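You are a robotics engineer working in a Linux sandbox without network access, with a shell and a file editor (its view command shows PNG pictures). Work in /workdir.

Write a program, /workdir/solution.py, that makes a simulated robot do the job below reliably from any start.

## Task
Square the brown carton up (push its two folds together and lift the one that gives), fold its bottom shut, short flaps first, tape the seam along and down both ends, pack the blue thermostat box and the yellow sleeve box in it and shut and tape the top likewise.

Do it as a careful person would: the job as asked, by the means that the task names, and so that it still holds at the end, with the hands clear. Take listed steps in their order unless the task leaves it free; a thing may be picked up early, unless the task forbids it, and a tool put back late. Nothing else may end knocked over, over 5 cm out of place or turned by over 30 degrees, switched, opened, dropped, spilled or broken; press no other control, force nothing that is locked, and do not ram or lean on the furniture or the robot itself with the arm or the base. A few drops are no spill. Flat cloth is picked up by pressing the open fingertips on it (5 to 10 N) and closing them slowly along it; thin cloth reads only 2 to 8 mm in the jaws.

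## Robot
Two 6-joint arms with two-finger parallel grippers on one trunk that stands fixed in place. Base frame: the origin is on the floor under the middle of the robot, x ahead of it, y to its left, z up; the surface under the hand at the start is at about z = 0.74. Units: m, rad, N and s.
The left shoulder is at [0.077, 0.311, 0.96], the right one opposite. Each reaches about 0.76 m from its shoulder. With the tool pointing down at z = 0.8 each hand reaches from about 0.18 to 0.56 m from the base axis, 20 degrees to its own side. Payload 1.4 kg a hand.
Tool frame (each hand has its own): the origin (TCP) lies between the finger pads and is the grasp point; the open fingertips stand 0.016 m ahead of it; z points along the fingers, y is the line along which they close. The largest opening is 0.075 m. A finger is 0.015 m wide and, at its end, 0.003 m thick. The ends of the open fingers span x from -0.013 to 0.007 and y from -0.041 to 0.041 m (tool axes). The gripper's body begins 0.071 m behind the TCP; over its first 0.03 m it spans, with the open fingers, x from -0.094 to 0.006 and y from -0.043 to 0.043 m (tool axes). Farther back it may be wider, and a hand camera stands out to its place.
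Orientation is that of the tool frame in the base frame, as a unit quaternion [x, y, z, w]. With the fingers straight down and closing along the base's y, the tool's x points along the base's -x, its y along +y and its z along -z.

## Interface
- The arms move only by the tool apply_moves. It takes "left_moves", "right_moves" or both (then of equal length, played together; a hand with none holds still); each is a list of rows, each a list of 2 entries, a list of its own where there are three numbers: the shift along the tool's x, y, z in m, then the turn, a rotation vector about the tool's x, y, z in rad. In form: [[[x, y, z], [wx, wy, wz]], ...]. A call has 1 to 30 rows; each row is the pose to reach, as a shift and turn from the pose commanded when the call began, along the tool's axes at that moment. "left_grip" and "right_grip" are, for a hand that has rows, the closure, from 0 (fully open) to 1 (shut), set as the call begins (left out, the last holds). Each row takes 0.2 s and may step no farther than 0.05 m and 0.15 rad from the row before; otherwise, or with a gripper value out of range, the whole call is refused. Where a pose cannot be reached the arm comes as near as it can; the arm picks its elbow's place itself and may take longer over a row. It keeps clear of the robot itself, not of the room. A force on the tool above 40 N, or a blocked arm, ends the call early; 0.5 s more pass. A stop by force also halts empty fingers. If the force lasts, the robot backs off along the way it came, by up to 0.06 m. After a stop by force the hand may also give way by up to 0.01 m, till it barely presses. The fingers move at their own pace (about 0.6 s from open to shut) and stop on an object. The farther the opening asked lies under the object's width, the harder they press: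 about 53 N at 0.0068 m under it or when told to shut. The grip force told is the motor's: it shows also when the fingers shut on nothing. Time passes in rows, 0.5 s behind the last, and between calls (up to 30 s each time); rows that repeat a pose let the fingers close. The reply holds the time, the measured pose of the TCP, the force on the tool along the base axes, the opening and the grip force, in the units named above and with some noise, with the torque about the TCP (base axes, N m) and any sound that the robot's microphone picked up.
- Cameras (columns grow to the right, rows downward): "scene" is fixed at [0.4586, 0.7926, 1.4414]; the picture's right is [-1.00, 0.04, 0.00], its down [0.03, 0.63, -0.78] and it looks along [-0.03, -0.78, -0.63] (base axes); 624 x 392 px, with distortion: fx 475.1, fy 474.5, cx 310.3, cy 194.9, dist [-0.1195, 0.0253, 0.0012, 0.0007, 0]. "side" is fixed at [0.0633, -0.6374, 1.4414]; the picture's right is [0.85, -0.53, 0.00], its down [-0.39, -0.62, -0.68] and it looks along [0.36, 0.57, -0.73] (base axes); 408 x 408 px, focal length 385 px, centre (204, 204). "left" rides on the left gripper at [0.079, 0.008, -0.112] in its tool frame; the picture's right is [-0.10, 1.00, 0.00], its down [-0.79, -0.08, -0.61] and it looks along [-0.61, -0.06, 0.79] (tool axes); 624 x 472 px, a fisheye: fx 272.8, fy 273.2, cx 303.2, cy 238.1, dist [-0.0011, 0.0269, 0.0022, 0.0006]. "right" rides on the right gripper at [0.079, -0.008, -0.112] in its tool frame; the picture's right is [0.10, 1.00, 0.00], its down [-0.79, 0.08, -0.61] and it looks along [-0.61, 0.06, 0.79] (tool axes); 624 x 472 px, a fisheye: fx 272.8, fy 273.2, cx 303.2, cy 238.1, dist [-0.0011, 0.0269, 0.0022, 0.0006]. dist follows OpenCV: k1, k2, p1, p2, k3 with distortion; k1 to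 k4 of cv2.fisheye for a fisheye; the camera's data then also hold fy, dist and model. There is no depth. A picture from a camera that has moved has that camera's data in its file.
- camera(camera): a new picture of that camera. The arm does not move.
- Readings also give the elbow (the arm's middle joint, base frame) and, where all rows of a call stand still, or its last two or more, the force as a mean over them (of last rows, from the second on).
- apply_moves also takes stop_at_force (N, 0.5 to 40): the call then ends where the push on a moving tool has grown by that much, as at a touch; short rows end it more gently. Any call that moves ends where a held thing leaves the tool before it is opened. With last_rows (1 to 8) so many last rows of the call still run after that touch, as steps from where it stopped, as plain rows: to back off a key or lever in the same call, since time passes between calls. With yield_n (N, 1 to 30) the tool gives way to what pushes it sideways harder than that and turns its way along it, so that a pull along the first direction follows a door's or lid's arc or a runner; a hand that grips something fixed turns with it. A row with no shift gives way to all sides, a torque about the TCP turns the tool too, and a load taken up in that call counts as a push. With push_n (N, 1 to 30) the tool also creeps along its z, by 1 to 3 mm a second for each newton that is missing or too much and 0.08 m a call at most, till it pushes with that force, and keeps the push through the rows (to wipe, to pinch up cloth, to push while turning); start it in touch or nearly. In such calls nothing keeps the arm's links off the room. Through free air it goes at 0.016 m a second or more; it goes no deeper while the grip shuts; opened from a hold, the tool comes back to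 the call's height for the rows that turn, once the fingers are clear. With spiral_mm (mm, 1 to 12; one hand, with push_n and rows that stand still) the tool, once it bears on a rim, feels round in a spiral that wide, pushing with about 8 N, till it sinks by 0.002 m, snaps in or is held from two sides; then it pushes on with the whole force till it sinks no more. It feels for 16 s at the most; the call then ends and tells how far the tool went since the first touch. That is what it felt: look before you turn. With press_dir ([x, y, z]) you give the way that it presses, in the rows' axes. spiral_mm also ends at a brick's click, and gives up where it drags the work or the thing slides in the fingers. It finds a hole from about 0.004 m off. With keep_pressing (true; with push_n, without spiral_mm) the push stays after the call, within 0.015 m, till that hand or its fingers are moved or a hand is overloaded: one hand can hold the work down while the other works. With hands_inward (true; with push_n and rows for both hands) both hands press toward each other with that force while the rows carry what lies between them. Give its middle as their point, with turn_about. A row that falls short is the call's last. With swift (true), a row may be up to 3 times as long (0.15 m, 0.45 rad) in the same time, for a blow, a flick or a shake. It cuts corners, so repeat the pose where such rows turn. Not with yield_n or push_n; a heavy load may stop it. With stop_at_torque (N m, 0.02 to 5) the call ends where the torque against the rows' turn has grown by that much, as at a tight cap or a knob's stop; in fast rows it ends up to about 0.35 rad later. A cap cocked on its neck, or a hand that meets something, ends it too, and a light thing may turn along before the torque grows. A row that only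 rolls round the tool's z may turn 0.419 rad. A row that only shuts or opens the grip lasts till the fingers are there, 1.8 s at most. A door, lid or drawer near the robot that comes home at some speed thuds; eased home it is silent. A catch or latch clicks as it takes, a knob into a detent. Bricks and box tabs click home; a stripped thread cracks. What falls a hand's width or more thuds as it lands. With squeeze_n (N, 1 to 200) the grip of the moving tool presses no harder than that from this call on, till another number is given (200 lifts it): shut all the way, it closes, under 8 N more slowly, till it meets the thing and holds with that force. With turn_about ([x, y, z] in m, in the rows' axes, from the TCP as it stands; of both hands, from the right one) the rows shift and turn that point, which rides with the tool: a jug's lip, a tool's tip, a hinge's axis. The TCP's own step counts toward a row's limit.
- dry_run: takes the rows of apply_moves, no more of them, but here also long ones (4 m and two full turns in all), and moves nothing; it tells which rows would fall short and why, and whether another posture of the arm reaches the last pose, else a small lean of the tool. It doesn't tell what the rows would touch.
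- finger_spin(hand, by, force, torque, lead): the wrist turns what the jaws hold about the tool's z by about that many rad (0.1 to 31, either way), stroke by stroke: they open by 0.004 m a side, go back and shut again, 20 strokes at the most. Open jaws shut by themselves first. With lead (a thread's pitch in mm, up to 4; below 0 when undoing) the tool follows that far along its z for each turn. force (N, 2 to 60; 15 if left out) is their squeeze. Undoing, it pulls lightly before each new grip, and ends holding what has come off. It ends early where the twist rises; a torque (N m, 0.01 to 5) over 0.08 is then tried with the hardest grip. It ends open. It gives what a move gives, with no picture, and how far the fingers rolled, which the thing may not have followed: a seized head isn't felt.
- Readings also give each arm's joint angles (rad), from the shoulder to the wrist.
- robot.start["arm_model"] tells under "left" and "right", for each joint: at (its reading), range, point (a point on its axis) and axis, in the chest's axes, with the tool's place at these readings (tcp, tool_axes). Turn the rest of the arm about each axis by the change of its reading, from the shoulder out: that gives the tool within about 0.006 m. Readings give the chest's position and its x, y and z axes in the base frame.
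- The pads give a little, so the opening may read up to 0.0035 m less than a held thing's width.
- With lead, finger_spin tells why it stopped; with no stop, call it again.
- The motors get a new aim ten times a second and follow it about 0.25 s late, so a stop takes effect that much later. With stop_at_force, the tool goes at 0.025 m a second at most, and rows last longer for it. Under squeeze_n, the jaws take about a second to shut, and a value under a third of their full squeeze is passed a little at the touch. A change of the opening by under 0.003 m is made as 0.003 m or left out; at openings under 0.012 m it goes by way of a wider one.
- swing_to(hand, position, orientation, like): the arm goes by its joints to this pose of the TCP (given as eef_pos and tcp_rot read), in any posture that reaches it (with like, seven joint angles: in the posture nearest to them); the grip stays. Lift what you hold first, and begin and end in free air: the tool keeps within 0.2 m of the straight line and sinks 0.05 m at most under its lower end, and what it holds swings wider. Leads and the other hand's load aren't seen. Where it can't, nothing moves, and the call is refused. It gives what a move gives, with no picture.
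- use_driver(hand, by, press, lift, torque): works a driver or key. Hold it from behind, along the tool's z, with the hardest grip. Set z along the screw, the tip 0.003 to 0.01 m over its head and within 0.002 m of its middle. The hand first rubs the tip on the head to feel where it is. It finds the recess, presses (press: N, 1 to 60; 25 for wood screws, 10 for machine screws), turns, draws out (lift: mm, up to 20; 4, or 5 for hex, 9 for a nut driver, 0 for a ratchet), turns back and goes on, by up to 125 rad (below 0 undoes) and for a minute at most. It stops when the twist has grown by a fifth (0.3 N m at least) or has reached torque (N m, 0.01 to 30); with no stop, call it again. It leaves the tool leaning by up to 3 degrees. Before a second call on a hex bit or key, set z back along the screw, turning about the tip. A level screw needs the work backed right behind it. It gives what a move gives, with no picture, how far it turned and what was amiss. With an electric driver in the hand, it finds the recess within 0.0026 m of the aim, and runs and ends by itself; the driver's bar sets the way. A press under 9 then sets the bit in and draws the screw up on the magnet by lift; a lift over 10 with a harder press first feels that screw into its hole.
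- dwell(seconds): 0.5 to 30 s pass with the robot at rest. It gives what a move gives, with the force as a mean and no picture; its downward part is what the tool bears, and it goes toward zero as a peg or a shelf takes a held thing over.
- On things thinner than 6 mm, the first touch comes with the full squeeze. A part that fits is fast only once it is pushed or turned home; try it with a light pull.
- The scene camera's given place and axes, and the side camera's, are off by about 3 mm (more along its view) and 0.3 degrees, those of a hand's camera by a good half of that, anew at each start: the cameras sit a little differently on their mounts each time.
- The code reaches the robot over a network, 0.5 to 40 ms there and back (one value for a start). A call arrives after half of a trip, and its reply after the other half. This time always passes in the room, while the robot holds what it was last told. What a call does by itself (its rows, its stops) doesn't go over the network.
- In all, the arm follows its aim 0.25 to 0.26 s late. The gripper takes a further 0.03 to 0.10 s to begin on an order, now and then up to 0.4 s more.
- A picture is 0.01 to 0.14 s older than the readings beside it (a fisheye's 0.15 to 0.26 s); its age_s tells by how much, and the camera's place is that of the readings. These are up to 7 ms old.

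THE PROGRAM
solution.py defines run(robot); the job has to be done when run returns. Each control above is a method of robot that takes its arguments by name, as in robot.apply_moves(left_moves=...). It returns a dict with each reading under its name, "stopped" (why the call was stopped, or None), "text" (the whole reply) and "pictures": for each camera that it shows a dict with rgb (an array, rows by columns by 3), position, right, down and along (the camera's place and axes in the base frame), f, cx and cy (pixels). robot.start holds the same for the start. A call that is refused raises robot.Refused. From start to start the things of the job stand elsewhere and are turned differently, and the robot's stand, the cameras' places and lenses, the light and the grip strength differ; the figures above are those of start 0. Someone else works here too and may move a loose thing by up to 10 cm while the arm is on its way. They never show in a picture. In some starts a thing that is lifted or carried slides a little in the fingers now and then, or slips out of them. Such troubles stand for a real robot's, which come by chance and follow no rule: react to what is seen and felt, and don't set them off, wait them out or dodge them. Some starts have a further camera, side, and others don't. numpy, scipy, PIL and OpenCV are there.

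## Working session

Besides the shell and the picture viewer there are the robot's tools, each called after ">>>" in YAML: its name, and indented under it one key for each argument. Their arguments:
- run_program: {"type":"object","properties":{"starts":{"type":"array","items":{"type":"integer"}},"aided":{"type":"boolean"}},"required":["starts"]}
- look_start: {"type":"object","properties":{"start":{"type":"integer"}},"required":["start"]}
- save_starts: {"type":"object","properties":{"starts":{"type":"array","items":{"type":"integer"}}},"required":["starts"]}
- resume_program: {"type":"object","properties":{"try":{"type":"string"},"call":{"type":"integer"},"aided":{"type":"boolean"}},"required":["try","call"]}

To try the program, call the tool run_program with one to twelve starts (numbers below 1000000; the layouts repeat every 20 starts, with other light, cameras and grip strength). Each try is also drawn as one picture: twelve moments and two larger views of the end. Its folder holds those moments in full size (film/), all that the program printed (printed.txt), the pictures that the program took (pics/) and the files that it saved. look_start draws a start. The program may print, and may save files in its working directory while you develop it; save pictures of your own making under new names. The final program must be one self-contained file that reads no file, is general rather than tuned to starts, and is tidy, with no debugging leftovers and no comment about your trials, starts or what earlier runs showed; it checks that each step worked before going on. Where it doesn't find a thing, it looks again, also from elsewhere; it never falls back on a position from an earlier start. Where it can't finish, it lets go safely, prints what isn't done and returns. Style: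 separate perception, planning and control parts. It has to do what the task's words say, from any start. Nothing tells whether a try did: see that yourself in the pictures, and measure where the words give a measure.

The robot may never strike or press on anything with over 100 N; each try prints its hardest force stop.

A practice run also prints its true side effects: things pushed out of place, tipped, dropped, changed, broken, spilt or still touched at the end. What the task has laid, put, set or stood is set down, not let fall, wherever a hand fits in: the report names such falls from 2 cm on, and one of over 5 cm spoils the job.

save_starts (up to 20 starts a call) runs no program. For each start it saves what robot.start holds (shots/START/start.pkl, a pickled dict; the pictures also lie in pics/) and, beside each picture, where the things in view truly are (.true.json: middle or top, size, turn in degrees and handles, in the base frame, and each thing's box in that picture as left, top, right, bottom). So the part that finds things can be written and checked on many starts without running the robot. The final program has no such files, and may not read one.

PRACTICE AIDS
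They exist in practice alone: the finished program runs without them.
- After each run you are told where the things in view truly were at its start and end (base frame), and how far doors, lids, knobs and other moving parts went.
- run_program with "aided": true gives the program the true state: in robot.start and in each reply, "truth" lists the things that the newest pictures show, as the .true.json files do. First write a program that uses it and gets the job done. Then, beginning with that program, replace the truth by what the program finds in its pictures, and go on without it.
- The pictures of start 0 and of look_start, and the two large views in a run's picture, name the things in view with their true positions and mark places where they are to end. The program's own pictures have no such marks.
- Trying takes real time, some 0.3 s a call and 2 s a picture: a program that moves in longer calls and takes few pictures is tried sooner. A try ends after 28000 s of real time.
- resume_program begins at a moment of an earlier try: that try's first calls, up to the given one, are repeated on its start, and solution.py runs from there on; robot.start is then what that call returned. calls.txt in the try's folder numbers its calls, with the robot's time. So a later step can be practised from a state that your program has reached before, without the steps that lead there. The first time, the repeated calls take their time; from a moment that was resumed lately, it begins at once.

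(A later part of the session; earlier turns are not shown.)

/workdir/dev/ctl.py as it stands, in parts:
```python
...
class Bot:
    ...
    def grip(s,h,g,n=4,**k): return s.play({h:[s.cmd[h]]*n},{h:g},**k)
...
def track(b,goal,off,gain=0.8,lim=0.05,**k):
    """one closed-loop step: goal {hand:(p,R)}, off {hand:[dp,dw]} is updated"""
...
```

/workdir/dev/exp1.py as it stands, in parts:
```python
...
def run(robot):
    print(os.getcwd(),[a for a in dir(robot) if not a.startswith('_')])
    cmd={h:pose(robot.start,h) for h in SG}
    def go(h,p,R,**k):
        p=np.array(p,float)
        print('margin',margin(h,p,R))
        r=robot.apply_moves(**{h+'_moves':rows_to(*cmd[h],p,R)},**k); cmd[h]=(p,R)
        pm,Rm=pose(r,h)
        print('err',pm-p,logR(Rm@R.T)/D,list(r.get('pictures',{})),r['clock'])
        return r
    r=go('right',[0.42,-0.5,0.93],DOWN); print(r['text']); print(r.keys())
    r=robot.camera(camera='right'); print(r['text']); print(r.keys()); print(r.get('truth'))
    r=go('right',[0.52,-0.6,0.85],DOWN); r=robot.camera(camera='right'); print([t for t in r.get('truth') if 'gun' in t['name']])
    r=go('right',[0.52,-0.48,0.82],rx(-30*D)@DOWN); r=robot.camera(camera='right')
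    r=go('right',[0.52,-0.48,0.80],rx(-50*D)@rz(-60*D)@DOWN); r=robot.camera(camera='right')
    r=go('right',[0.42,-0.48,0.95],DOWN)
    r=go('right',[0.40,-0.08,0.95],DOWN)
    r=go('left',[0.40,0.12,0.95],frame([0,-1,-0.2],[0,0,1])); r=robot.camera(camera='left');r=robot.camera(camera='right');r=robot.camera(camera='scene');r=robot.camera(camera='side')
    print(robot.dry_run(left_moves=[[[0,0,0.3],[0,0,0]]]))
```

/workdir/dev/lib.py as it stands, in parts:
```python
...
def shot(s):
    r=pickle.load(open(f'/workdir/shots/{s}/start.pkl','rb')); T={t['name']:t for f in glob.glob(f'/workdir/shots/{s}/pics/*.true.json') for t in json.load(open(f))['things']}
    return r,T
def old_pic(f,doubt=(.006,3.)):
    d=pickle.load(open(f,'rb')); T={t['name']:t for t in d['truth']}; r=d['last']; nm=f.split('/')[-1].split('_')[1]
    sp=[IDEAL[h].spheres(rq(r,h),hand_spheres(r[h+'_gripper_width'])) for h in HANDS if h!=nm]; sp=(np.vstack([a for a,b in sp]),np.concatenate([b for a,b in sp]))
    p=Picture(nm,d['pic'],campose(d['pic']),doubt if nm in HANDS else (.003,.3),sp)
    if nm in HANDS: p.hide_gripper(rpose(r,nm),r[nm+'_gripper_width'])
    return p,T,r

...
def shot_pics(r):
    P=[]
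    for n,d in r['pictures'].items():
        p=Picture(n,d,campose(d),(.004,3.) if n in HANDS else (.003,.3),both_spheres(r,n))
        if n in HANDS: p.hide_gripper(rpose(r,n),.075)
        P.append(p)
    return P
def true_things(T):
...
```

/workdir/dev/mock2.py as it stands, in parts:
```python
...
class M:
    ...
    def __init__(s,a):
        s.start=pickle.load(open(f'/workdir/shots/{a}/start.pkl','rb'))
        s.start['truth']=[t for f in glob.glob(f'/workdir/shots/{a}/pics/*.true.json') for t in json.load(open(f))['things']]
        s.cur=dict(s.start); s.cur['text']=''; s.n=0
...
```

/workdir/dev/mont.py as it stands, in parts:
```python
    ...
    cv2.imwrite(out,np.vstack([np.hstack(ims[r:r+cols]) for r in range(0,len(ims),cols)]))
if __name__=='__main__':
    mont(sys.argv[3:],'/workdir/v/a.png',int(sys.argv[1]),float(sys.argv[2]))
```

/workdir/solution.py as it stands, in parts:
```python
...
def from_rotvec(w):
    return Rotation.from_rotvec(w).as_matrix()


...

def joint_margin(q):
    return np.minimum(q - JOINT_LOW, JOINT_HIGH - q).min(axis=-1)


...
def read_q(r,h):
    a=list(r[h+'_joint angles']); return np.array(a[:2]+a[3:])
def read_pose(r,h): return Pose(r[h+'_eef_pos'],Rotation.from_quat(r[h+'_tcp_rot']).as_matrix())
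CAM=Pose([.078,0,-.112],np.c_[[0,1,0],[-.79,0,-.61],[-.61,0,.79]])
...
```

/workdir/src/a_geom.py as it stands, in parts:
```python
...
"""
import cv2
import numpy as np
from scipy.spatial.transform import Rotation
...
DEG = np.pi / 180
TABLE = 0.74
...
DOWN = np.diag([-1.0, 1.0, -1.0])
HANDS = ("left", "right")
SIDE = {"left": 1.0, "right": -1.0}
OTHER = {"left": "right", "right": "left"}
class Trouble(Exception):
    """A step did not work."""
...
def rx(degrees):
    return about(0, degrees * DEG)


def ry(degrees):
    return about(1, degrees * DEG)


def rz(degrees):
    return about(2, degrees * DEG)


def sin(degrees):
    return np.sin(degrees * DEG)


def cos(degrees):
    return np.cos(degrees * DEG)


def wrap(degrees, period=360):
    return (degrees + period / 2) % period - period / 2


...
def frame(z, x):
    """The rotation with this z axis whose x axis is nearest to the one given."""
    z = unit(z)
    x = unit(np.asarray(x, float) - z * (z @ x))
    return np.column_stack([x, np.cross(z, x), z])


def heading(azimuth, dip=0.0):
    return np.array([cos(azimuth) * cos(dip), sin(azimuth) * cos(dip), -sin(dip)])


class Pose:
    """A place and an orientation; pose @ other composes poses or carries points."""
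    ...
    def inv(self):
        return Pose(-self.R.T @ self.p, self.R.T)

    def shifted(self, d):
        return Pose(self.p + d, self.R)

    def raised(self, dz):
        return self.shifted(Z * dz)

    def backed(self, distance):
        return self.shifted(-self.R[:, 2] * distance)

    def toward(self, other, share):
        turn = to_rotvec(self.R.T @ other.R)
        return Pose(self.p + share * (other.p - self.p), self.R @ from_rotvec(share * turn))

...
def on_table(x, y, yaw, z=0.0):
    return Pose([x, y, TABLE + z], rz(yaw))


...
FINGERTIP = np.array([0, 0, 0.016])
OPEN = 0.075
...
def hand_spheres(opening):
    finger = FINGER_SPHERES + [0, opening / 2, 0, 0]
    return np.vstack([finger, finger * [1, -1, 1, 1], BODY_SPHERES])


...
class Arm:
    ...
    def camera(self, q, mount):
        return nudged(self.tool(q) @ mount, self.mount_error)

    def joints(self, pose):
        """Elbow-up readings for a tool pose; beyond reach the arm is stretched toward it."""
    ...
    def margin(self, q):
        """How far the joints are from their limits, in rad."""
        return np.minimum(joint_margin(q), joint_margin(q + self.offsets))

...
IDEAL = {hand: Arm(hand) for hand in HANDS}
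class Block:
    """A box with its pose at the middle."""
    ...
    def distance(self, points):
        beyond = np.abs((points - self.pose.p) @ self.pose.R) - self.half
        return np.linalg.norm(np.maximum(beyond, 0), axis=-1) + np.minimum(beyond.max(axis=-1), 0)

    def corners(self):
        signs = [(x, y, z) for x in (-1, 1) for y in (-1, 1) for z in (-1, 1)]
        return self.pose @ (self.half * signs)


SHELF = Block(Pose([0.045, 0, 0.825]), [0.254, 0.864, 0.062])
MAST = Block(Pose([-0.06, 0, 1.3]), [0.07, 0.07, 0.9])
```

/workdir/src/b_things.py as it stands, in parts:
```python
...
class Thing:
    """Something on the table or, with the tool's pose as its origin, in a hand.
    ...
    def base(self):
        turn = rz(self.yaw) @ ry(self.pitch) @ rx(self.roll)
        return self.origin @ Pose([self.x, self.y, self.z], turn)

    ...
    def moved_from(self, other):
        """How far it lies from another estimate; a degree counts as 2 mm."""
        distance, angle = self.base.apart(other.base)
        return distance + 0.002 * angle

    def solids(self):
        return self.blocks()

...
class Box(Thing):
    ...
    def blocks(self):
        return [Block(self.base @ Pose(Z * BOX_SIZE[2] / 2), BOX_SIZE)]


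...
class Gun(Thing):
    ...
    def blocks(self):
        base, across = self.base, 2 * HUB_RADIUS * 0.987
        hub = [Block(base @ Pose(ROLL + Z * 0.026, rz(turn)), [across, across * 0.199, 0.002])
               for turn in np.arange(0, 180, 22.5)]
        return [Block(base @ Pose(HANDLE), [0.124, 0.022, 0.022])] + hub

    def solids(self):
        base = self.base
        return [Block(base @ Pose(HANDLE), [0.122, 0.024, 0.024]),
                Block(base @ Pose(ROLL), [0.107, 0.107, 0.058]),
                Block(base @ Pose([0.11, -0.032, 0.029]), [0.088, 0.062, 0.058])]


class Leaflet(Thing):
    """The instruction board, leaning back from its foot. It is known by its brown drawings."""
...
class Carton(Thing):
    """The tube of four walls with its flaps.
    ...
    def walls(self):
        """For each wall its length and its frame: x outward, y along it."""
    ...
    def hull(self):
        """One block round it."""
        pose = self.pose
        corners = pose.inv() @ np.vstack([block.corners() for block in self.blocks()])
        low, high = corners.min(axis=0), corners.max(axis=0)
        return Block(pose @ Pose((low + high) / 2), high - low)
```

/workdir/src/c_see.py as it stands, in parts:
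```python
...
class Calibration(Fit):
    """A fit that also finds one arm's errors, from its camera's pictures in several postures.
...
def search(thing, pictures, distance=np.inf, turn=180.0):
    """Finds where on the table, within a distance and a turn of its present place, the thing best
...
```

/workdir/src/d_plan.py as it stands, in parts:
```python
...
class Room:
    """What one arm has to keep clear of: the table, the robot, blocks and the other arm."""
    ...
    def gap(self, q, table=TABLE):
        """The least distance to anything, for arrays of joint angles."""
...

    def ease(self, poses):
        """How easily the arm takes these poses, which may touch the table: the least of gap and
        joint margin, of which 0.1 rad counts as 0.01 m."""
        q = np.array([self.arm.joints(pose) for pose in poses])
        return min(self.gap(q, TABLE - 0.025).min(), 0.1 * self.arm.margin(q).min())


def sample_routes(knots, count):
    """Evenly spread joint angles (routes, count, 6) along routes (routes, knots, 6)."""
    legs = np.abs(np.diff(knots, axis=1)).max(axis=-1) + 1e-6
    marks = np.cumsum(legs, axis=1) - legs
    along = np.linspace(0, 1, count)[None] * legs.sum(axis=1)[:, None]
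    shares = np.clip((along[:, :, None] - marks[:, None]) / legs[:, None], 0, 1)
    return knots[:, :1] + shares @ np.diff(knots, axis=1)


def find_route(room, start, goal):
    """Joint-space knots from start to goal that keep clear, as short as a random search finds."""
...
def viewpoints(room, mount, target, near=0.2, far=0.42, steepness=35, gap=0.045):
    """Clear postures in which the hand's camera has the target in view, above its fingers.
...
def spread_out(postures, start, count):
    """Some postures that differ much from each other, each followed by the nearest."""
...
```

```bash
cd /workdir; python3 - <<'E'
s=open('src/d_plan.py').read()
old=s[s.index("    def ease(self, poses):"):s.index("def sample_routes")]
new='''
def ease(rooms, ways):
    """How easily the arms take their poses, stage by stage: the least of all gaps (the fingers may
    touch the table) and joint margins, of which 0.1 rad counts as 0.01 m."""
    worst, bulks = np.inf, []
    for hand, way in ways.items():
        room = rooms[hand]
        q = np.array([room.arm.joints(pose) for pose in way])
        worst = min(worst, 0.1 * room.arm.margin(q).min(), room.gap(q, TABLE - 0.025).min())
        bulks.append(room.arm.spheres(q, room.tool_spheres))
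    if len(bulks) == 2:
        (a, a_radii), (b, b_radii) = bulks
        apart = np.linalg.norm(a[:, :, None] - b[:, None], axis=-1)
        worst = min(worst, (apart - a_radii[:, None] - b_radii).min())
    return worst


def choose(options, rate, what, enough=0.02, least=0.0):
    """The first option that rates high enough, or else the best."""
    best, best_rating = None, least
    for option in options:
        rating = rate(option)
        if rating > best_rating:
            best, best_rating = option, rating
        if rating >= enough:
            break
    if best is None:
        raise Trouble(f"the arms have no room to {what}")
    log("choose", what, best if isinstance(best, tuple) and np.isscalar(best[0]) else "", round(best_rating, 3)) #dev
    return best


'''
s=s.replace(old,new)
open('src/d_plan.py','w').write(s)
s=open('src/a_geom.py').read()
s=s.replace("import cv2\n","from itertools import product\n\nimport cv2\n")
s=s.replace('''        return self.pose @ (self.half * signs)
''','''        return self.pose @ (self.half * signs)

    def grown(self, border):
        return Block(self.pose, 2 * (self.half + border))

    def spheres(self):
        """Spheres (x, y, z, radius) that roughly fill it."""
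        radius = np.clip(self.half.min(), 0.01, 0.02)
        reaches = np.maximum(self.half - 0.8 * radius, 0)
        grid = product(*[np.linspace(-r, r, int(np.ceil(1.2 * r / radius - 0.3)) + 1) * (r > radius / 4)
                         for r in reaches])
        return np.array([(*(self.pose @ point), radius) for point in grid])
''')
open('src/a_geom.py','w').write(s)
E
cat > src/f_cell.py <<'E'


PLACE = {"x": 0.02, "y": 0.02, "yaw": 8}
RESTS = {hand: Pose([0.27, 0.47 * SIDE[hand], 1.0], rz(35 * SIDE[hand]) @ DOWN) for hand in HANDS}


class Cell:
    """The robot and what it knows of the table: moves that keep clear, looks that keep track."""

    def __init__(self, robot):
        self.body = Body(robot)
        self.eyes = Eyes(robot, self.body)
        self.things = {}
        self.held = {hand: None for hand in HANDS}
        self.unknown = [Block(Pose([0.55, -0.2, TABLE]), [0.8, 1.4, 0.12])]

    # Moving

    def obstacles(self, *ignored):
        return [block for name, thing in self.things.items() if name not in ignored
                for block in thing.solids()]

    def room(self, hand, ignored=(), opening=None, held=None, alone=False):
        body, held = self.body, held or self.held[hand]
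        spheres = [hand_spheres(body.opening[hand] if opening is None else opening)]
        if held:
            spheres += [block.spheres() for block in held.but(origin=Pose()).solids()]
        return Room(body.arms[hand], np.vstack(spheres), self.unknown + self.obstacles(*ignored),
                    None if alone else self.bulk(OTHER[hand]))

    def rooms(self, *ignored, opening=0.0):
        """For planning: each arm's room without the other arm."""
        return {hand: self.room(hand, ignored, opening, alone=True) for hand in HANDS}

    def bulk(self, hand):
        room = self.room(hand, alone=True)
        return room.arm.spheres(self.body.q[hand], room.tool_spheres)

    def travel(self, hand, goal, grip=None):
        """Takes a hand to a pose, or to joint angles, by a clear way."""
        body = self.body
        q = body.arms[hand].joints(goal) if isinstance(goal, Pose) else goal
        opening = None if grip is None else OPEN * (1 - grip)
        if Room(body.arms[hand], self.room(hand).tool_spheres, [],
                self.bulk(OTHER[hand])).gap(q, 0) < self.room(hand, alone=True).gap(q, 0).clip(max=0.012):
            self.rest(OTHER[hand])
        route = find_route(self.room(hand, opening=opening), body.q[hand], q)
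        body.follow(hand, route, grip)

    def rest(self, *hands):
        for hand in hands:
            if self.body.pose(hand).apart(RESTS[hand])[0] > 0.02:
                q = self.body.arms[hand].joints(RESTS[hand])
                self.body.follow(hand, find_route(self.room(hand), self.body.q[hand], q))

    def view(self, hand, target, towards=None, **limits):
        """A picture of a point from the hand's camera, from near a place or else from close by."""
        mount = self.eyes.mounts[hand]
        q, places = viewpoints(self.room(hand), mount, np.array(target), **limits)
        cost = 0.03 * np.linalg.norm(q - self.body.q[hand], axis=1)
        if towards is not None:
            cost += np.linalg.norm(places - towards, axis=1)
        self.travel(hand, q[np.argmin(cost)])
        return self.eyes.take(hand)

    # Looking

    def screen(self, pictures, name):
        """Tells the pictures what may hide the named thing."""
        screens = [block.grown(0.006) for block in self.obstacles(name)]
        for picture in pictures:
            picture.screens = screens

    def measure(self, thing, doubts, pictures, distance=0.14, turn=40):
        """Fits a thing from its last known place on, or else from wherever it is found near it.
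        Returns nothing unless the pictures show it well."""
        self.screen(pictures, thing.name)
        fit = Fit(thing, doubts, pictures)
        if fit.quality < 0.8:
            second = Fit(search(thing, pictures, distance, turn)[0], doubts, pictures)
            fit = max(fit, second, key=lambda f: f.match.sum() * f.quality)
        log_fit(fit) #dev
        vague = max(fit.errors["x"], fit.errors["y"], 0.002 * fit.errors["yaw"]) > 0.004
        return None if vague or fit.quality < 0.55 else fit.thing

    def look(self, name, doubts=PLACE, hands=HANDS):
        """Brings a thing's place up to date; if need be, the hands go where they see it better."""
        thing = self.things[name]
        found = self.measure(thing, doubts, self.eyes.take("scene", *hands))
        self.things[name] = found or self.seek(thing, doubts, hands)
        return self.things[name]

    def seek(self, thing, doubts, hands=HANDS, distance=0.14, turn=40):
        """Looks at a thing from several sides until it is found."""
        middle = np.mean([block.pose.p for block in thing.blocks()], axis=0)
        pictures = []
        for round_ in range(3):
            for hand in hands:
                if not self.held[hand]:
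                    azimuth = SIDE[hand] * (100, 160, 60)[round_]
                    pictures += self.view(hand, middle, middle + 0.3 * heading(azimuth, -50), far=0.5)
            found = self.measure(thing, doubts, pictures + self.eyes.take(*self.eyes.fixed),
                                 distance * (1 + round_), min(turn * (1 + round_ / 2), 180))
            if found:
                return found
        raise Trouble(f"the {thing.name} is not to be seen")

    def approach(self, name, doubts, stances, grip):
        """Takes the hands to the poses that stances(thing) gives, and looks at the thing from
        there, over again until it is where it was expected."""
        for _ in range(4):
            expected = self.things[name]
            goals = stances(expected)
            for hand, goal in goals.items():
                self.travel(hand, goal, grip)
            thing = self.look(name, doubts, tuple(goals))
            there = all(self.body.pose(hand).apart(goal)[0] < 0.02 for hand, goal in goals.items())
            if there and thing.moved_from(expected) < 0.02:
                return thing
        raise Trouble(f"the {name} does not stay in its place")
E
cat > src/g_steps.py <<'E'


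# ---------------------------------------------------------------------------------------------
# The job: getting ready
# ---------------------------------------------------------------------------------------------

BOXES = {"yellow sleeve box": "yellow", "blue thermostat box": "blue"}
FLAT = Carton(lying=True, wall=2.0)


def survey(cell):
    """Finds the carton and the leaflet from the fixed cameras, with the arms aside if need be."""
    for attempt in range(3):
        pictures = cell.eyes.take(*cell.eyes.fixed, *HANDS[:2 * attempt])
        carton, scores = search(FLAT, pictures, turn=60)
        if scores.max() > 0.7:
            break
        if attempt == 0:
            cell.rest(*HANDS)
        else:
            cell.travel("right", Pose([0.3, -0.3, 1.05], ry(-25) @ DOWN))
    else:
        raise Trouble("the carton is not to be seen")
    cell.things["carton"] = carton
    find_leaflet(cell, pictures)


def find_leaflet(cell, pictures):
    cell.screen(pictures, "leaflet")
    leaflet, scores = search(Leaflet(), pictures, turn=45)
    if scores.max() > 0.55:
        cell.things["leaflet"] = leaflet
        log("leaflet", leaflet.x, leaflet.y, leaflet.yaw, scores) #dev


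def calibrate(cell):
    """Learns how each arm truly stands, by looking at the flat carton in several postures."""
    body, eyes, doubts = cell.body, cell.eyes, PLACE
    for hand in ("right", "left"):
        cell.rest(OTHER[hand])
        pictures = eyes.take(*eyes.fixed)
        carton = cell.measure(cell.things["carton"], PLACE, pictures)
        if hand == "right" or (carton and carton.moved_from(cell.things["carton"]) > 0.015):
            cell.things["carton"], doubts = carton or cell.things["carton"], PLACE
        carton = cell.things["carton"]
        postures, _ = viewpoints(cell.room(hand), eyes.mounts[hand], carton.pose.p,
                                 far=0.45 if hand == "left" else 0.36, steepness=32)
        for q in spread_out(postures, body.q[hand], 5):
            cell.travel(hand, q)
            pictures += eyes.take(hand)
            pictures[-1].doubt = (0.0012, 0.2)
        pictures += eyes.take("scene")
        cell.screen(pictures, "carton")
        fit = Calibration(hand, carton, doubts, pictures)
        log_fit(fit); log("cal", hand, fit.arm.offsets / DEG, (fit.arm.base - IDEAL[hand].base) * 1e3, fit.arm.mount_error * [1e3, 1e3, 1e3, 1, 1, 1]) #dev
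        if fit.quality < 0.7 or (fit.match < 0.4 * fit.seen - 5).any():
            raise Trouble("the pictures of the carton do not agree")
        body.arms[hand], cell.things["carton"] = fit.arm, fit.thing
        doubts = {"x": 0.0005, "y": 0.0005, "yaw": 0.15}


def find_things(cell):
    """Finds the boxes and the tape gun. The calibrated cameras look where the fixed ones point."""
    cell.rest("right")
    pictures = cell.view("left", [0.46, 0.05, TABLE], [0.33, 0.15, 1.1], near=0.33, far=0.45)
    pictures += cell.view("right", [0.44, -0.6, TABLE], [0.33, -0.55, 1.05], near=0.3, far=0.42)
    pictures += cell.eyes.take(*cell.eyes.fixed)
    find_leaflet(cell, pictures)
    wanted = [(Box(name=name, colour=colour), 90) for name, colour in BOXES.items()]
    for thing, turn in wanted + [(Gun(), 180)]:
        cell.screen(pictures, thing.name)
        thing = search(thing, pictures, turn=turn)[0]
        hand = "left" if thing.y > -0.2 else "right"
        cell.things[thing.name] = (cell.measure(thing, PLACE, pictures)
                                   or cell.seek(thing, PLACE, (hand,), 0.4, turn))
    cell.unknown = []


# Boxes

BOX_SQUEEZE = 12
IN_HAND = {"x": 0.012, "y": 0.002, "z": 0.008, "yaw": 2, "pitch": 10}
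SLOTS = [(x, 0.205) for x in (0.335, 0.5, 0.35, 0.515)]


def box_grasps(tilts=(0, -15, 15, -30, 30, -45), shifts=(0, -0.025, 0.025), leans=(0, -15, 15)):
    """Grasps across a box's width, the plainest first, as (turn, tilt, shift, lean)."""
    grasps = product((0, 180), tilts, shifts, leans)
    return sorted(grasps, key=lambda g: abs(g[1]) + 800 * abs(g[2]) + 5 * abs(g[3]))


def box_grasp(turn, tilt, shift, lean):
    """The tool's pose in the box's frame."""
    return Pose(R=rz(turn)) @ Pose([shift, 0, 0.027], rx(lean) @ ry(tilt) @ DOWN)


def pick_box(cell, hand, name, plan):
    """Grasps and lifts a box. plan(box) gives the grasp, which is returned."""
    body, chosen = cell.body, []

    def stances(box):
        chosen.append(plan(box))
        return {hand: (box.base @ box_grasp(*chosen[-1])).backed(0.03).raised(0.04)}

    box, grasp = cell.approach(name, PLACE, stances, grip=0), chosen[-1]
    pose = box.base @ box_grasp(*grasp)
    body.move(step=0.02, rest=2, **{hand: [pose.backed(0.03).raised(0.01), pose]})
    body.grip([hand], 1, BOX_SQUEEZE, rows=7)
    if abs(body.opening[hand] - BOX_SIZE[1]) > 0.008:
        body.grip([hand], 0)
        body.move(**{hand: [pose.raised(0.08)]})
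        raise Trouble(f"the {name} is not between the fingers")
    cell.held[hand] = cell.things.pop(name).but(origin=Pose()).at(box_grasp(*grasp[:3], 0).inv())
    body.carried[hand] = [(2.0, cell.held[hand].base.p)]
    body.move(step=0.015, rest=2, **{hand: [pose.raised(0.07)]})
    return grasp


def feel_and_look(cell, hand, doubts):
    """Checks that the hand still holds its thing, and measures how it sits in the fingers."""
    held, (picture,) = cell.held[hand], cell.eyes.take(hand)
    if cell.body.opening[hand] < 0.012:
        raise Trouble(f"the {held.name} has slipped out of the fingers")
    tool = cell.body.arms[hand].tool(picture.joints)
    picture.doubt = (0.001, 0.15)
    fit = Fit(held.but(origin=tool), doubts, [picture], (40, 24, 12, 6, 4))
    log_fit(fit) #dev
    if fit.quality > 0.5:
        cell.held[hand] = fit.thing.but(origin=Pose())
    return cell.held[hand]


def let_go(cell, hand, closure=0.0):
    """Opens the hand; its thing is then taken to stand where it is."""
    body, held = cell.body, cell.held[hand]
    thing = held.but(origin=Thing.origin).at(body.pose(hand) @ held.base)
    cell.things[held.name] = thing.but(z=0.0, pitch=0.0, roll=0.0)
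    cell.held[hand], body.carried[hand] = None, []
    body.grip([hand], closure)


def put_box(cell, hand, place):
    """Sets the box in the hand down with its base at a pose."""
    body = cell.body
    cell.travel(hand, place.raised(0.06) @ cell.held[hand].base.inv())
    pose = place.raised(0.001) @ feel_and_look(cell, hand, IN_HAND).base.inv()
    body.move(step=0.015, rest=2, **{hand: [pose.raised(0.03), pose]})
    let_go(cell, hand)
    body.move(rest=2, **{hand: [pose.backed(0.03).raised(0.01), pose.backed(0.03).raised(0.05)]})


def plan_box_move(cell, hand, box, places):
    """A grasp and one of the places with which this hand can move the box."""
    rooms = cell.rooms(box.name, opening=OPEN)
    others = cell.obstacles(box.name)
    clear = [place for place in places if not any(
        block.distance(box.at(place).solids()[0].spheres()[:, :3]).min() < 0.03 for block in others)]

    def rate(place, grasp):
        pose = place @ box_grasp(*grasp)
        return ease(rooms, {hand: [pose, pose.backed(0.03).raised(0.05)]})

    def best_place(grasp):
        ratings = [min(rate(place, grasp[:3] + (0,)), 0.015) for place in clear]
        return max(ratings, default=-1), ratings

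    def rate_grasp(grasp):
        rating = rate(box.base, grasp)
        return min(rating, best_place(grasp)[0]) if rating > 0 else rating

    grasp = choose(box_grasps(), rate_grasp, f"move the {box.name}", 0.015, 0.004)
    return grasp, clear[np.argmax(best_place(grasp)[1])]


def move_box(cell, hand, name, spots):
    places, plans = [on_table(x, y, yaw + turn) for x, y, yaw in spots for turn in (0, 180)], []

    def plan(box):
        plans.append(plan_box_move(cell, hand, box, places))
        return plans[-1][0]

    pick_box(cell, hand, name, plan)
    put_box(cell, hand, plans[-1][1])
    cell.look(name, hands=(hand,))


def in_slot(box):
    return abs(box.y - SLOTS[0][1]) < 0.025 and abs(wrap(box.yaw, 180)) < 15 and box.x < 0.54


def clear_the_table(cell):
    """Lines the boxes up on the left, out of the way. The right hand passes on a far one."""
    for name in sorted(BOXES, key=lambda name: -cell.things[name].y):
        box = cell.things[name]
        if in_slot(box) and min(abs(box.x - x) for x, _ in SLOTS) < 0.015:
            continue
        slots = sorted([(x, y, 0) for x, y in SLOTS], key=lambda s: abs(s[0] - box.x) > 0.09)
        try:
            plan_box_move(cell, "left", box, [on_table(*slots[0]), on_table(*slots[-1])])
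        except Trouble:
            move_box(cell, "right", name, list(product((0.42, 0.36), (0.0, -0.04), (0, 30, 60))))
            cell.rest("right")
        move_box(cell, "left", name, slots)
        if not in_slot(cell.things[name]):
            raise Trouble(f"the {name} is not where it was put")
E
cat > src/h_carton.py <<'E'


# ---------------------------------------------------------------------------------------------
# The job: the carton
# ---------------------------------------------------------------------------------------------

def tip_at(point, R):
    """The tool's pose with its fingertips at a point."""
    return Pose(point - R @ FINGERTIP, R)


def pressing(point, R, force):
    return Press(tip_at(point, R), force, point)


def far_limit(cell, y):
    """How far ahead the table is free at this y."""
    leaflet = cell.things.get("leaflet")
    return np.inf if leaflet is None else leaflet.x - (y - leaflet.y) * np.tan(leaflet.yaw * DEG)


def slide_into_place(cell):
    """Drags the flat carton, with a fingertip of each hand, to where it can be worked on."""
    body = cell.body
    limit = min(far_limit(cell, y) for y in (-0.35, 0.02))
    goal = FLAT.but(x=min(0.42, limit - HEIGHT / 2 - FLAP - 0.018), y=-0.17)

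    def stance(carton, style, force):
        x, dip = style
        R = {"left": frame(heading(-60, dip), -X), "right": frame(heading(30, 75), -X)}
        spots = {"left": [x, 0.14, 0.009], "right": [-x, -0.1, 0.009]}
        return {hand: pressing(carton.base @ spots[hand], R[hand], -force * Z) for hand in HANDS}

    def stages(carton, style, force):
        places = [carton.at(carton.base.toward(goal.base, s)) for s in np.linspace(0, 1, 5)]
        return {hand: [stance(place, style, force)[hand] for place in places] for hand in HANDS}

    def style_for(carton):
        return choose(product((0, -0.03), (65, 55, 45, 38)),
                      lambda style: ease(cell.rooms("carton"), stages(carton, style, 0)),
                      "slide the carton", 0.015)

    def above(carton):
        return {h: pose.raised(0.05) for h, pose in stance(carton, style_for(carton), 0).items()}

    for _ in range(3):
        if cell.things["carton"].moved_from(goal) < 0.02:
            return
        carton = cell.approach("carton", PLACE, above, grip=1)
        style = style_for(carton)
        light, firm = stages(carton, style, 0), stages(carton, style, 7)
        body.move(step=0.012, rest=2, **{hand: [light[hand][0], firm[hand][0]] for hand in HANDS})
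        body.move(step=0.012, rest=2, **firm)
        body.move(rest=3, **{hand: [light[hand][-1].raised(0.06)] for hand in HANDS})
        cell.things["carton"] = goal
        cell.look("carton")
    if cell.things["carton"].moved_from(goal) > 0.04:
        raise Trouble("the flat carton does not slide")


OPENED = {**PLACE, "wall": 12}


def square_up(cell):
    """Pushes the two folds together: the left fingertip holds one, the right lifts the other."""
    body = cell.body

    def frames(carton):
        front = carton.base @ Pose(Y * WIDTH * cos(carton.wall) / 2)
        return front, front.R @ frame(heading(-80, 35), -X), front.R @ frame([0, 0.45, -1], Y)

    def stop(carton, out, force=0.0):
        front, R, _ = frames(carton)
        return pressing(front @ [0, LENGTH / 2 + out, 0.001], R, -force * Z)

    def lift(carton, angle, out=0.0, force=0.0):
        front, _, R = frames(carton)
        spot = [0, -0.11 - 0.148 * cos(angle) - out, 0.001 + 0.144 * sin(angle)]
        return pressing(front @ spot, R, -force * Z)

    flat = cell.approach("carton", PLACE, lambda c: {
        "left": stop(c, 0.025).raised(0.04), "right": lift(c, 0, 0.025).raised(0.04)}, grip=1)
    body.move(step=0.012, left=[stop(flat, 0.02, 2.5)], right=[lift(flat, 0, 0.02, 2.5)], rest=1)
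    body.move(step=0.005, left=[stop(flat, 0, 2.5)], right=[lift(flat, 0, 0.002, 1.5)])
    body.move(step=0.02, right=[lift(flat, angle) for angle in range(5, 126, 5)], rest=3)
    body.move(step=0.02, right=[lift(flat, angle) for angle in range(120, 44, -5)])
    body.move(left=[stop(flat, 0.05).raised(0.02), stop(flat, 0.1).raised(0.08)],
              right=[lift(flat, 45, 0.04), lift(flat, 45, 0.08).raised(0.1)], rest=2)
    front = frames(flat)[0]
    cell.things["carton"] = flat.but(wall=62.0).at(front @ Pose(-Y * WIDTH * cos(62) / 2))
    if cell.look("carton", OPENED).wall < 40:
        raise Trouble("the carton has not opened")


TIPPING = ((0, 32), (20, 15), (45, 0), (60, 0), (75, -3), (90, -5))


def tipping(carton, goal, grasp):
    """The right hand's poses, on the upper flap, that stand the lying carton up as the goal."""
    skew, side, along = grasp
    below = FLAP if carton.under < 45 else CARD / 2
    edge = np.array([-WIDTH * sin(carton.wall) / 2 - CARD, 0, -HEIGHT / 2 - below])
    hinge = carton.pose.inv() @ carton.hinge("far")
    hand = Pose([0, along, 0.06], rx(skew) @ frame(-Z, side * Y))
    poses = []
    for angle, bend in TIPPING:
        share = min(angle / 60, 1)
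        R = rz(carton.yaw + share * (goal.yaw - carton.yaw)) @ ry(angle - 90)
        foot = (1 - share) * (carton.pose @ edge) + share * (goal.pose @ edge)
        poses.append(Pose(foot - R @ edge, R) @ hinge @ Pose(R=ry(bend)) @ hand)
    return poses


def stand_up(cell, places, doubts):
    """Takes the lying carton by its upper flap and stands it on its far end. The hand holds on."""
    body, plans = cell.body, []

    def ways(carton, grasp, place):
        goal = carton.but(lying=False, x=place[0], y=place[1], yaw=0.0)
        poses = tipping(carton, goal, grasp)
        low = poses[0].raised(-0.018)
        return goal, [low.shifted(-0.04 * carton.base.R[:, 0]), low] + poses

    def stances(carton):
        rooms = cell.rooms("carton", opening=0.03)
        options = product(places, product((0, 15, 30, 45), (1, -1), (0, -0.03, 0.03)))
        plans.append(choose(options, lambda o: ease(rooms, {"right": ways(carton, o[1], o[0])[1]}),
                            "stand the carton up"))
        log("tip plan", plans[-1]) #dev
        return {"right": ways(carton, plans[-1][1], plans[-1][0])[1][0]}

    carton = cell.approach("carton", doubts, stances, grip=0)
    goal, way = ways(carton, plans[-1][1], plans[-1][0])
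    body.move(step=0.01, right=way[:3])
    body.grip(["right"], 1, rows=5)
    body.move(step=0.012, turn=2.5, right=way[3:], rest=3)
    cell.things["carton"] = goal


STANDING = {**PLACE, "wall": 10, "sway": 3, "near": 8, "left": 8, "far": 8, "right": 8}


def tip_bottom_up(cell):
    stand_up(cell, [(0.38, -0.09), (0.36, -0.11), (0.36, -0.14)], OPENED)
    cell.look("carton", STANDING)
E
cat > src/y_run.py <<'E'


STEPS = [survey, calibrate, find_things, clear_the_table, slide_into_place, square_up, tip_bottom_up]


def run(robot):
    cell = Cell(robot)
    for step in STEPS:
        step(cell)
E
cat > src/z_dev.py <<'E'


# ---- development harness
import pickle as _pk, time as _time, traceback as _tb, os as _os
np.set_printoptions(precision=3, suppress=True, linewidth=170, legacy='1.25')
_LOG = open('log.txt', 'w'); _D = dict(k=0, truth={}, fresh=set(), t0=_time.time(), nfit=0, clock=0)
def log(*a): print(*[round(x, 3) if isinstance(x, float) else x for x in a], file=_LOG, flush=True)
class _Robot:
    def __init__(s, r): s._r = r; s.Refused = r.Refused; s.start = r.start; _note(r.start)
    def __getattr__(s, name):
        def call(**a):
            _D['k'] += 1; r = getattr(s._r, name)(**a)
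            if name != 'camera': _D['fresh'] = set(); _D['clock'] = r.get('clock', 0)
            else: r['pictures'][a['camera']]['call'] = _D['k']
            _note(r); return r
        return call
def _note(r):
    for t in r.get('truth') or []:
        n = t['name'].replace('brown carton ', ''); _D['truth'][n] = t; _D['fresh'].add(n)
def log_move(body, rows, r):
    o = f" [{_D['k']}] t={r.get('clock', 0):.0f}"
    for h in rows:
        a, m = body.aims[h], body.readings[h]
        o += f" {h[0]} {body.pose(h).p} e{np.round((m.p - a.p) * 1e3)} {a.apart(m)[1]:.1f}d F{np.round(r[h + '_wrist_force'])} w{body.opening[h]:.3f}"
    log(o)
    extra = [l for l in r['text'].split('\n') if l and not l.startswith(('clock', 'left_', 'right_', 'chest', 'left joints', 'right joints'))]
    if extra: log('   TEXT', str(extra)[:200])
def _true(thing):
    T, F = _D['truth'], _D['fresh']
    if thing.name != 'carton':
        n = 'red tape gun' if thing.name == 'tape gun' else thing.name
        if n not in F: return ''
        t = T[n]; c = thing.base @ (Z * t['size'][2] / 2); o = f"err {np.round((c - t['centre']) * 1e3)} yaw {wrap(thing.base.yaw - t['yaw'], 180):.1f} tilt {t['tilt']}"
        if 'handles' in t: o += f" handle {np.round((thing.base @ [-.0933, -.017, .029] - t['handles'][0]) * 1e3)}"
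        return o
    W = {k: w.p for k, (_, w) in thing.walls().items()}; o = ''
    for n in ('brown carton', 'back wall', 'left wall', 'right wall'):
        if n in F:
            c = np.array(T[n]['centre']); k = min(W, key=lambda k: np.linalg.norm(W[k] - c)); o += f" {k[0]}{np.round((W[k] - c) * 1e3).astype(int)}"
    return o + ' | ' + ' '.join('%s=%.0f' % (''.join(w[0] for w in k.split()), T[k]['now']) for k in sorted(F) if 'now' in T[k] and (abs(T[k]['now']) > 4 and k not in ('back wall', 'right wall')))
def log_fit(fit):
    t = fit.thing; _D['nfit'] += 1
    log(f"# [{_D['k']}] fit{_D['nfit']} {t.name[:6]} q={fit.quality:.2f}", ' '.join(f"{p.name[:2]}{m}/{s}" for p, m, s in zip(fit.pictures, fit.match, fit.seen)),
        ' '.join(f"{k}={getattr(t, k):.3f}" if k in 'xyz' else f"{k}={getattr(t, k):.0f}" for k in fit.names), f"sd{max(fit.errors.get('x', 0), fit.errors.get('y', 0)) * 1e3:.1f}", _true(t))
    pics = [dict(name=p.name, data={k: v for k, v in p.data.items() if k != 'rgb'}, camera=p.camera, doubt=p.doubt, spheres=p.spheres, screens=p.screens, usable=np.packbits(p.usable > .5)) for p in fit.pictures]
    _dump(dict(thing=t, guess=fit.guess, doubts=dict(zip(fit.names, fit.scale)), pics=pics, cameras=fit.cameras, truth={k: _D['truth'][k] for k in _D['fresh']}), 'fit%d.pkl' % _D['nfit'])
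class _P(_pk.Pickler):
    def persistent_id(s, o):
        if isinstance(o, _Robot): return 'robot'
        if isinstance(o, type) and globals().get(o.__name__) is o and o.__module__ == Pose.__module__: return o.__name__
        if o is IDEAL['left']: return 'left'
        if o is IDEAL['right']: return 'right'
class _U(_pk.Unpickler):
    def persistent_load(s, n): return _D.get('robot') if n == 'robot' else IDEAL[n] if n in IDEAL else globals()[n]
def _dump(o, f):
    with open(f, 'wb') as h: _P(h).dump(o)
def run(robot):
    robot = _D['robot'] = _Robot(robot); first = 0
    if RESUME:
        cell, _D['k'], _D['truth'] = _U(open('/workdir/runs/%s/step%d.pkl' % RESUME, 'rb')).load(); first = RESUME[1]
    else: cell = Cell(robot)
    for i, step in enumerate(STEPS + [None]):
        if i < first: continue
        _dump((cell, _D['k'], _D['truth']), 'step%d.pkl' % i)
        log(f"== step {i} {getattr(step, '__name__', 'end')} at call {_D['k']} t={_D['clock']:.0f} real={_time.time() - _D['t0']:.0f}")
        if step is None or i == LAST: break
        try: do_step(cell, step) if 'do_step' in globals() else step(cell)
        except Exception as e:
            log('!!', repr(e), '' if isinstance(e, Trouble) else _tb.format_exc()); print('failed in', step.__name__, repr(e)[:100]); break
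    if 'mock' not in _os.getcwd():
        for c in ('scene', 'left', 'right'): robot.camera(camera=c)
E
cat > dev/build.sh <<'E'
#!/bin/bash
# build.sh [last step or -] [run dir, step]  -> development build
cd /workdir; L=${1:--}; [ "$L" = - ] && L=None
( cat src/[a-z]_*.py; echo "LAST=$L"; if [ -n "$2" ]; then echo "RESUME=('$2',$3)"; grep "== step $3 " runs/$2/log.txt >&2; else echo "RESUME=None"; fi ) > solution.py
E
chmod +x dev/build.sh; dev/build.sh; python3 -c "exec(open('/workdir/solution.py').read())"; rm -f log.txt; cat runs/043_start1/pics/001_scene.json | head -c 600; ls runs/043_start1/pics | sed -n 8,20p; sed -n 1,8p runs/043_start1/calls.txt
```

```text
{"position": [0.1344, -0.8145, 1.4428], "right": [0.908, -0.419, 0.0], "down": [-0.2733, -0.5922, -0.7581], "along": [0.3176, 0.6883, -0.6522], "f": 395.9, "cx": 310.3, "cy": 194.9, "fy": 395.4, "dist": [-0.1195, 0.0253, 0.0012, 0.0007, 0], "model": "radial", "age_s": 0.023}000_side.png
001_scene.json
001_scene.png
002_left.json
002_left.png
003_right.json
003_right.png
008_left.json
008_left.png
010_left.json
010_left.png
013_left.json
013_left.png
1 0.1 s camera
2 0.1 s camera
3 0.1 s camera
4 5.9 s apply_moves
5 11.1 s apply_moves
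6 11.1 s camera
7 14.7 s apply_moves
8 14.7 s camera
```

```bash
cd /workdir; dev/py <<'E'
L={}
for s in range(20):
    r,T=shot(s); P=[p for p in shot_pics(r)]; F=[p for p in P if p.name not in HANDS]; tr=true_things(T); o={}
    c=tr.get('carton') or search(Carton(lying=True,wall=2.),F,turn=60)[0]; o['carton']=c
    for p in P: p.screens=[c.hull().grown(.01)]
    o['leaflet']=tr.get('leaflet') or search(Leaflet(),F,turn=45)[0]
    o['tape gun']=tr.get('gun') or search(Gun(yaw=10),F,turn=30)[0]
    o['blue thermostat box']=tr['blue']; o['yellow sleeve box']=tr['yellow']
    L[s]={k:(float(t.x),float(t.y),float(t.yaw)) for k,t in o.items()}; print(s,np.round(L[s]['tape gun'],2),end='; ')
json.dump(L,open('/workdir/dev/layouts.json','w'))
E
cat > dev/mock3.py <<'E'
"""offline check of planning: perfect arms, perfect sight.  mock3.py STARTS"""
import sys,pickle,numpy as np,os,json,time
from scipy.spatial.transform import Rotation as Rot
L=json.load(open('/workdir/dev/layouts.json')); src=open('/workdir/solution.py').read()
def one(a):
    d=f'/tmp/mock/{a}'; os.system(f'rm -rf {d}'); os.makedirs(d); os.chdir(d)
    ns={}; exec(compile(src,'/workdir/solution.py','exec'),ns); ns['RESUME']=None; Pose=ns['Pose']; lay=L[str(a)]; cellbox=[]; low={}
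    class M:
        class Refused(Exception): pass
        def __init__(s):
            s.start=pickle.load(open(f'/workdir/shots/{a}/start.pkl','rb')); s.cur={k:v for k,v in s.start.items() if k!='pictures'}; s.cur.update(text='heard: rip snap',stopped=None)
        def apply_moves(s,**k):
            Q={}
            for h in('left','right'):
                Q[h]=np.delete(s.cur[h+'_joint angles'],2)[None]
                if h+'_moves' in k:
                    P=Pose(s.cur[h+'_eef_pos'],Rot.from_quat(s.cur[h+'_tcp_rot']).as_matrix()); W=[P@Pose(d,Rot.from_rotvec(w).as_matrix()) for d,w in k[h+'_moves']]
                    for u,v in zip([P]+W,W):
                        dd,aa=u.apart(v); assert dd<.05 and aa<8.59,('row',dd,aa)
                    Q[h]=np.array([ns['IDEAL'][h].joints(x) for x in W]); q=Q[h][-1]; P=W[-1]; m=ns['joint_margin'](Q[h]).min(); low['margin']=min(low.get('margin',(9,)),(round(m,2),ns['_D']['k']))
                    s.cur[h+'_eef_pos']=list(P.p); s.cur[h+'_tcp_rot']=Rot.from_matrix(P.R).as_quat().tolist(); s.cur[h+'_joint angles']=[q[0],q[1],0,*q[2:]]
                    if h+'_grip' in k:
                        w=.075*(1-k[h+'_grip'])
                        if w<.01 and cellbox:
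                            c=cellbox[0]
                            if c.held[h]: w=s.cur[h+'_gripper_width']
                            elif s.cur[h+'_gripper_width']>.02:
                                for n,t in c.things.items():
                                    if min(b.distance(P.p) for b in t.solids())<.003: w=max(w,.054 if 'box' in n else .022 if 'gun' in n else .003)
                        s.cur[h+'_gripper_width']=w
                    s.cur['clock']+=.2*len(W)*(h=='left' or 'left_moves' not in k)
            if cellbox:
                c=cellbox[0]; S={}
                for h in Q:
                    r=c.room(h,[n for n in c.things if n!='leaflet'],alone=True); r.blocks=c.things['leaflet'].solids() if 'leaflet' in c.things else []
                    low['fixed']=min(low.get('fixed',(9,)),(round(r.gap(Q[h],0).min(),3),ns['_D']['k'],h)); S[h]=r.arm.spheres(Q[h],r.tool_spheres)
                (A,ra),(B,rb)=S.values(); low['arms']=min(low.get('arms',(9,)),(round((np.linalg.norm(A[:,:,None]-B[:,None],axis=-1)-ra[:,None]-rb).min(),3),ns['_D']['k']))
            s.cur['clock']+=.5; return dict(s.cur)
        def camera(s,camera): return dict(pictures={camera:{}})
        def dwell(s,seconds): return dict(s.cur)
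    def put(cell,n,t): x,y,yaw=lay[n]; cell.things[n]=t.but(x=x,y=y,yaw=yaw)
    def survey(cell): cellbox.append(cell); put(cell,'carton',ns['FLAT']); put(cell,'leaflet',ns['Leaflet']())
    def calibrate(cell):
        if os.environ.get('CAL'):
          for h in ('right','left'):
            cell.rest(ns['OTHER'][h]); P,_=ns['viewpoints'](cell.room(h),cell.eyes.mounts[h],cell.things['carton'].pose.p,far=.45 if h=='left' else .36,steepness=32); ns['log']('views',len(P))
            for q in ns['spread_out'](P,cell.body.q[h],5): cell.travel(h,q)
    def find_things(cell):
        put(cell,'tape gun',ns['Gun']()); cell.unknown=[]
        for n,c in ns['BOXES'].items(): put(cell,n,ns['Box'](name=n,colour=c))
    ns['STEPS'][:3]=[survey,calibrate,find_things]; C=ns['Cell']
    C.look=lambda s,name,*a,**k: s.things[name]; C.measure=lambda s,t,*a,**k: t; C.seek=C.measure; ns['Eyes'].take=lambda s,*n:[]
    ns['feel_and_look']=lambda cell,h,*a,**k: cell.held[h]
    if os.path.exists('/workdir/dev/mock_extra.py'): exec(open('/workdir/dev/mock_extra.py').read(),ns)
    t=time.time(); ns['run'](M()); print('start',a,ns['_D']['k'],'calls',round(ns['_D']['clock']),'s robot',round(time.time()-t),'s cpu',low,flush=True)
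if __name__=='__main__':
    import multiprocessing as mp
    A=sys.argv[1:] if sys.argv[1]!='all' else range(20)
    with mp.Pool(2,maxtasksperchild=1) as p: p.map(one,A,1)
E
export OMP_NUM_THREADS=1; CAL=1 python3 dev/mock3.py 19 4 17 8; grep -E "^(!!|choose|tip plan|views|reach)|Error|File" /tmp/mock/{19,4,17,8}/log.txt | cut -c11-150 | uniq | head -70
```

```text
0 [ 0.5  -0.58 21.19]; 1 [ 0.44 -0.62  0.99]; 2 [ 0.49 -0.67 15.25]; 3 [ 0.51 -0.72  0.14]; 4 [ 0.37 -0.59 -8.73]; 5 [ 0.37 -0.63 21.  ]; 6 [ 0.48 -0.59 10.  ]; 7 [ 0.53 -0.68 30.  ]; 8 [  0.53  -0.64 -11.  ]; 9 [ 0.49 -0.59 15.69]; 10 [ 0.39 -0.52 19.  ]; 11 [ 0.43 -0.59  8.79]; 12 [ 0.45 -0.58 -5.  ]; 13 [ 0.46 -0.63 15.  ]; 14 [ 0.49 -0.71 15.8 ]; 15 [ 0.46 -0.59 -2.49]; 16 [ 0.47 -0.69 -5.9 ]; 17 [ 0.49 -0.69 10.4 ]; 18 [ 0.34 -0.59  3.74]; 19 [ 0.52 -0.57 17.81]; failed in clear_the_table Trouble('the arms have no room to move the yellow sleeve box')
start 19 15 calls 59 s robot 1 s cpu {'margin': (0.13, 1), 'fixed': (0.053, 3, 'right'), 'arms': (0.092, 12)}
failed in clear_the_table Trouble('the arms have no room to move the yellow sleeve box')
start 4 15 calls 59 s robot 1 s cpu {'margin': (0.13, 1), 'fixed': (0.05, 13, 'left'), 'arms': (0.113, 15)}
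start 8 58 calls 169 s robot 2 s cpu {'margin': (0.02, 52), 'fixed': (0.021, 54, 'right'), 'arms': (0.066, 31)}
start 17 59 calls 181 s robot 3 s cpu {'margin': (0.02, 53), 'fixed': (0.021, 55, 'right'), 'arms': (0.067, 32)}
19/log.txt:views 130
19/log.txt:views 117
19/log.txt:!! Trouble('the arms have no room to move the yellow sleeve box') 
4/log.txt:views 119
4/log.txt:views 105
4/log.txt:!! Trouble('the arms have no room to move the yellow sleeve box') 
17/log.txt:views 129
17/log.txt:views 50
17/log.txt:choose move the yellow sleeve box (0, 0, 0, 0) 0.015
17/log.txt:choose move the blue thermostat box (0, 0, 0, 15) 0.015
17/log.txt:choose move the blue thermostat box (0, 0, 0, 0) 0.015
17/log.txt:choose slide the carton (0, 55) 0.032
17/log.txt:choose stand the carton up  0.022
17/log.txt:tip plan ((0.36, -0.14), (0, -1, 0))
8/log.txt:views 124
8/log.txt:views 31
8/log.txt:choose move the blue thermostat box (0, 0, 0, 15) 0.015
8/log.txt:choose move the blue thermostat box (180, 15, -0.025, 0) 0.015
8/log.txt:choose move the yellow sleeve box (180, -45, 0, 0) 0.015
8/log.txt:choose move the yellow sleeve box (180, 0, 0, 0) 0.015
8/log.txt:choose slide the carton (0, 45) 0.031
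8/log.txt:choose stand the carton up  0.022
8/log.txt:tip plan ((0.36, -0.14), (0, -1, 0))
```

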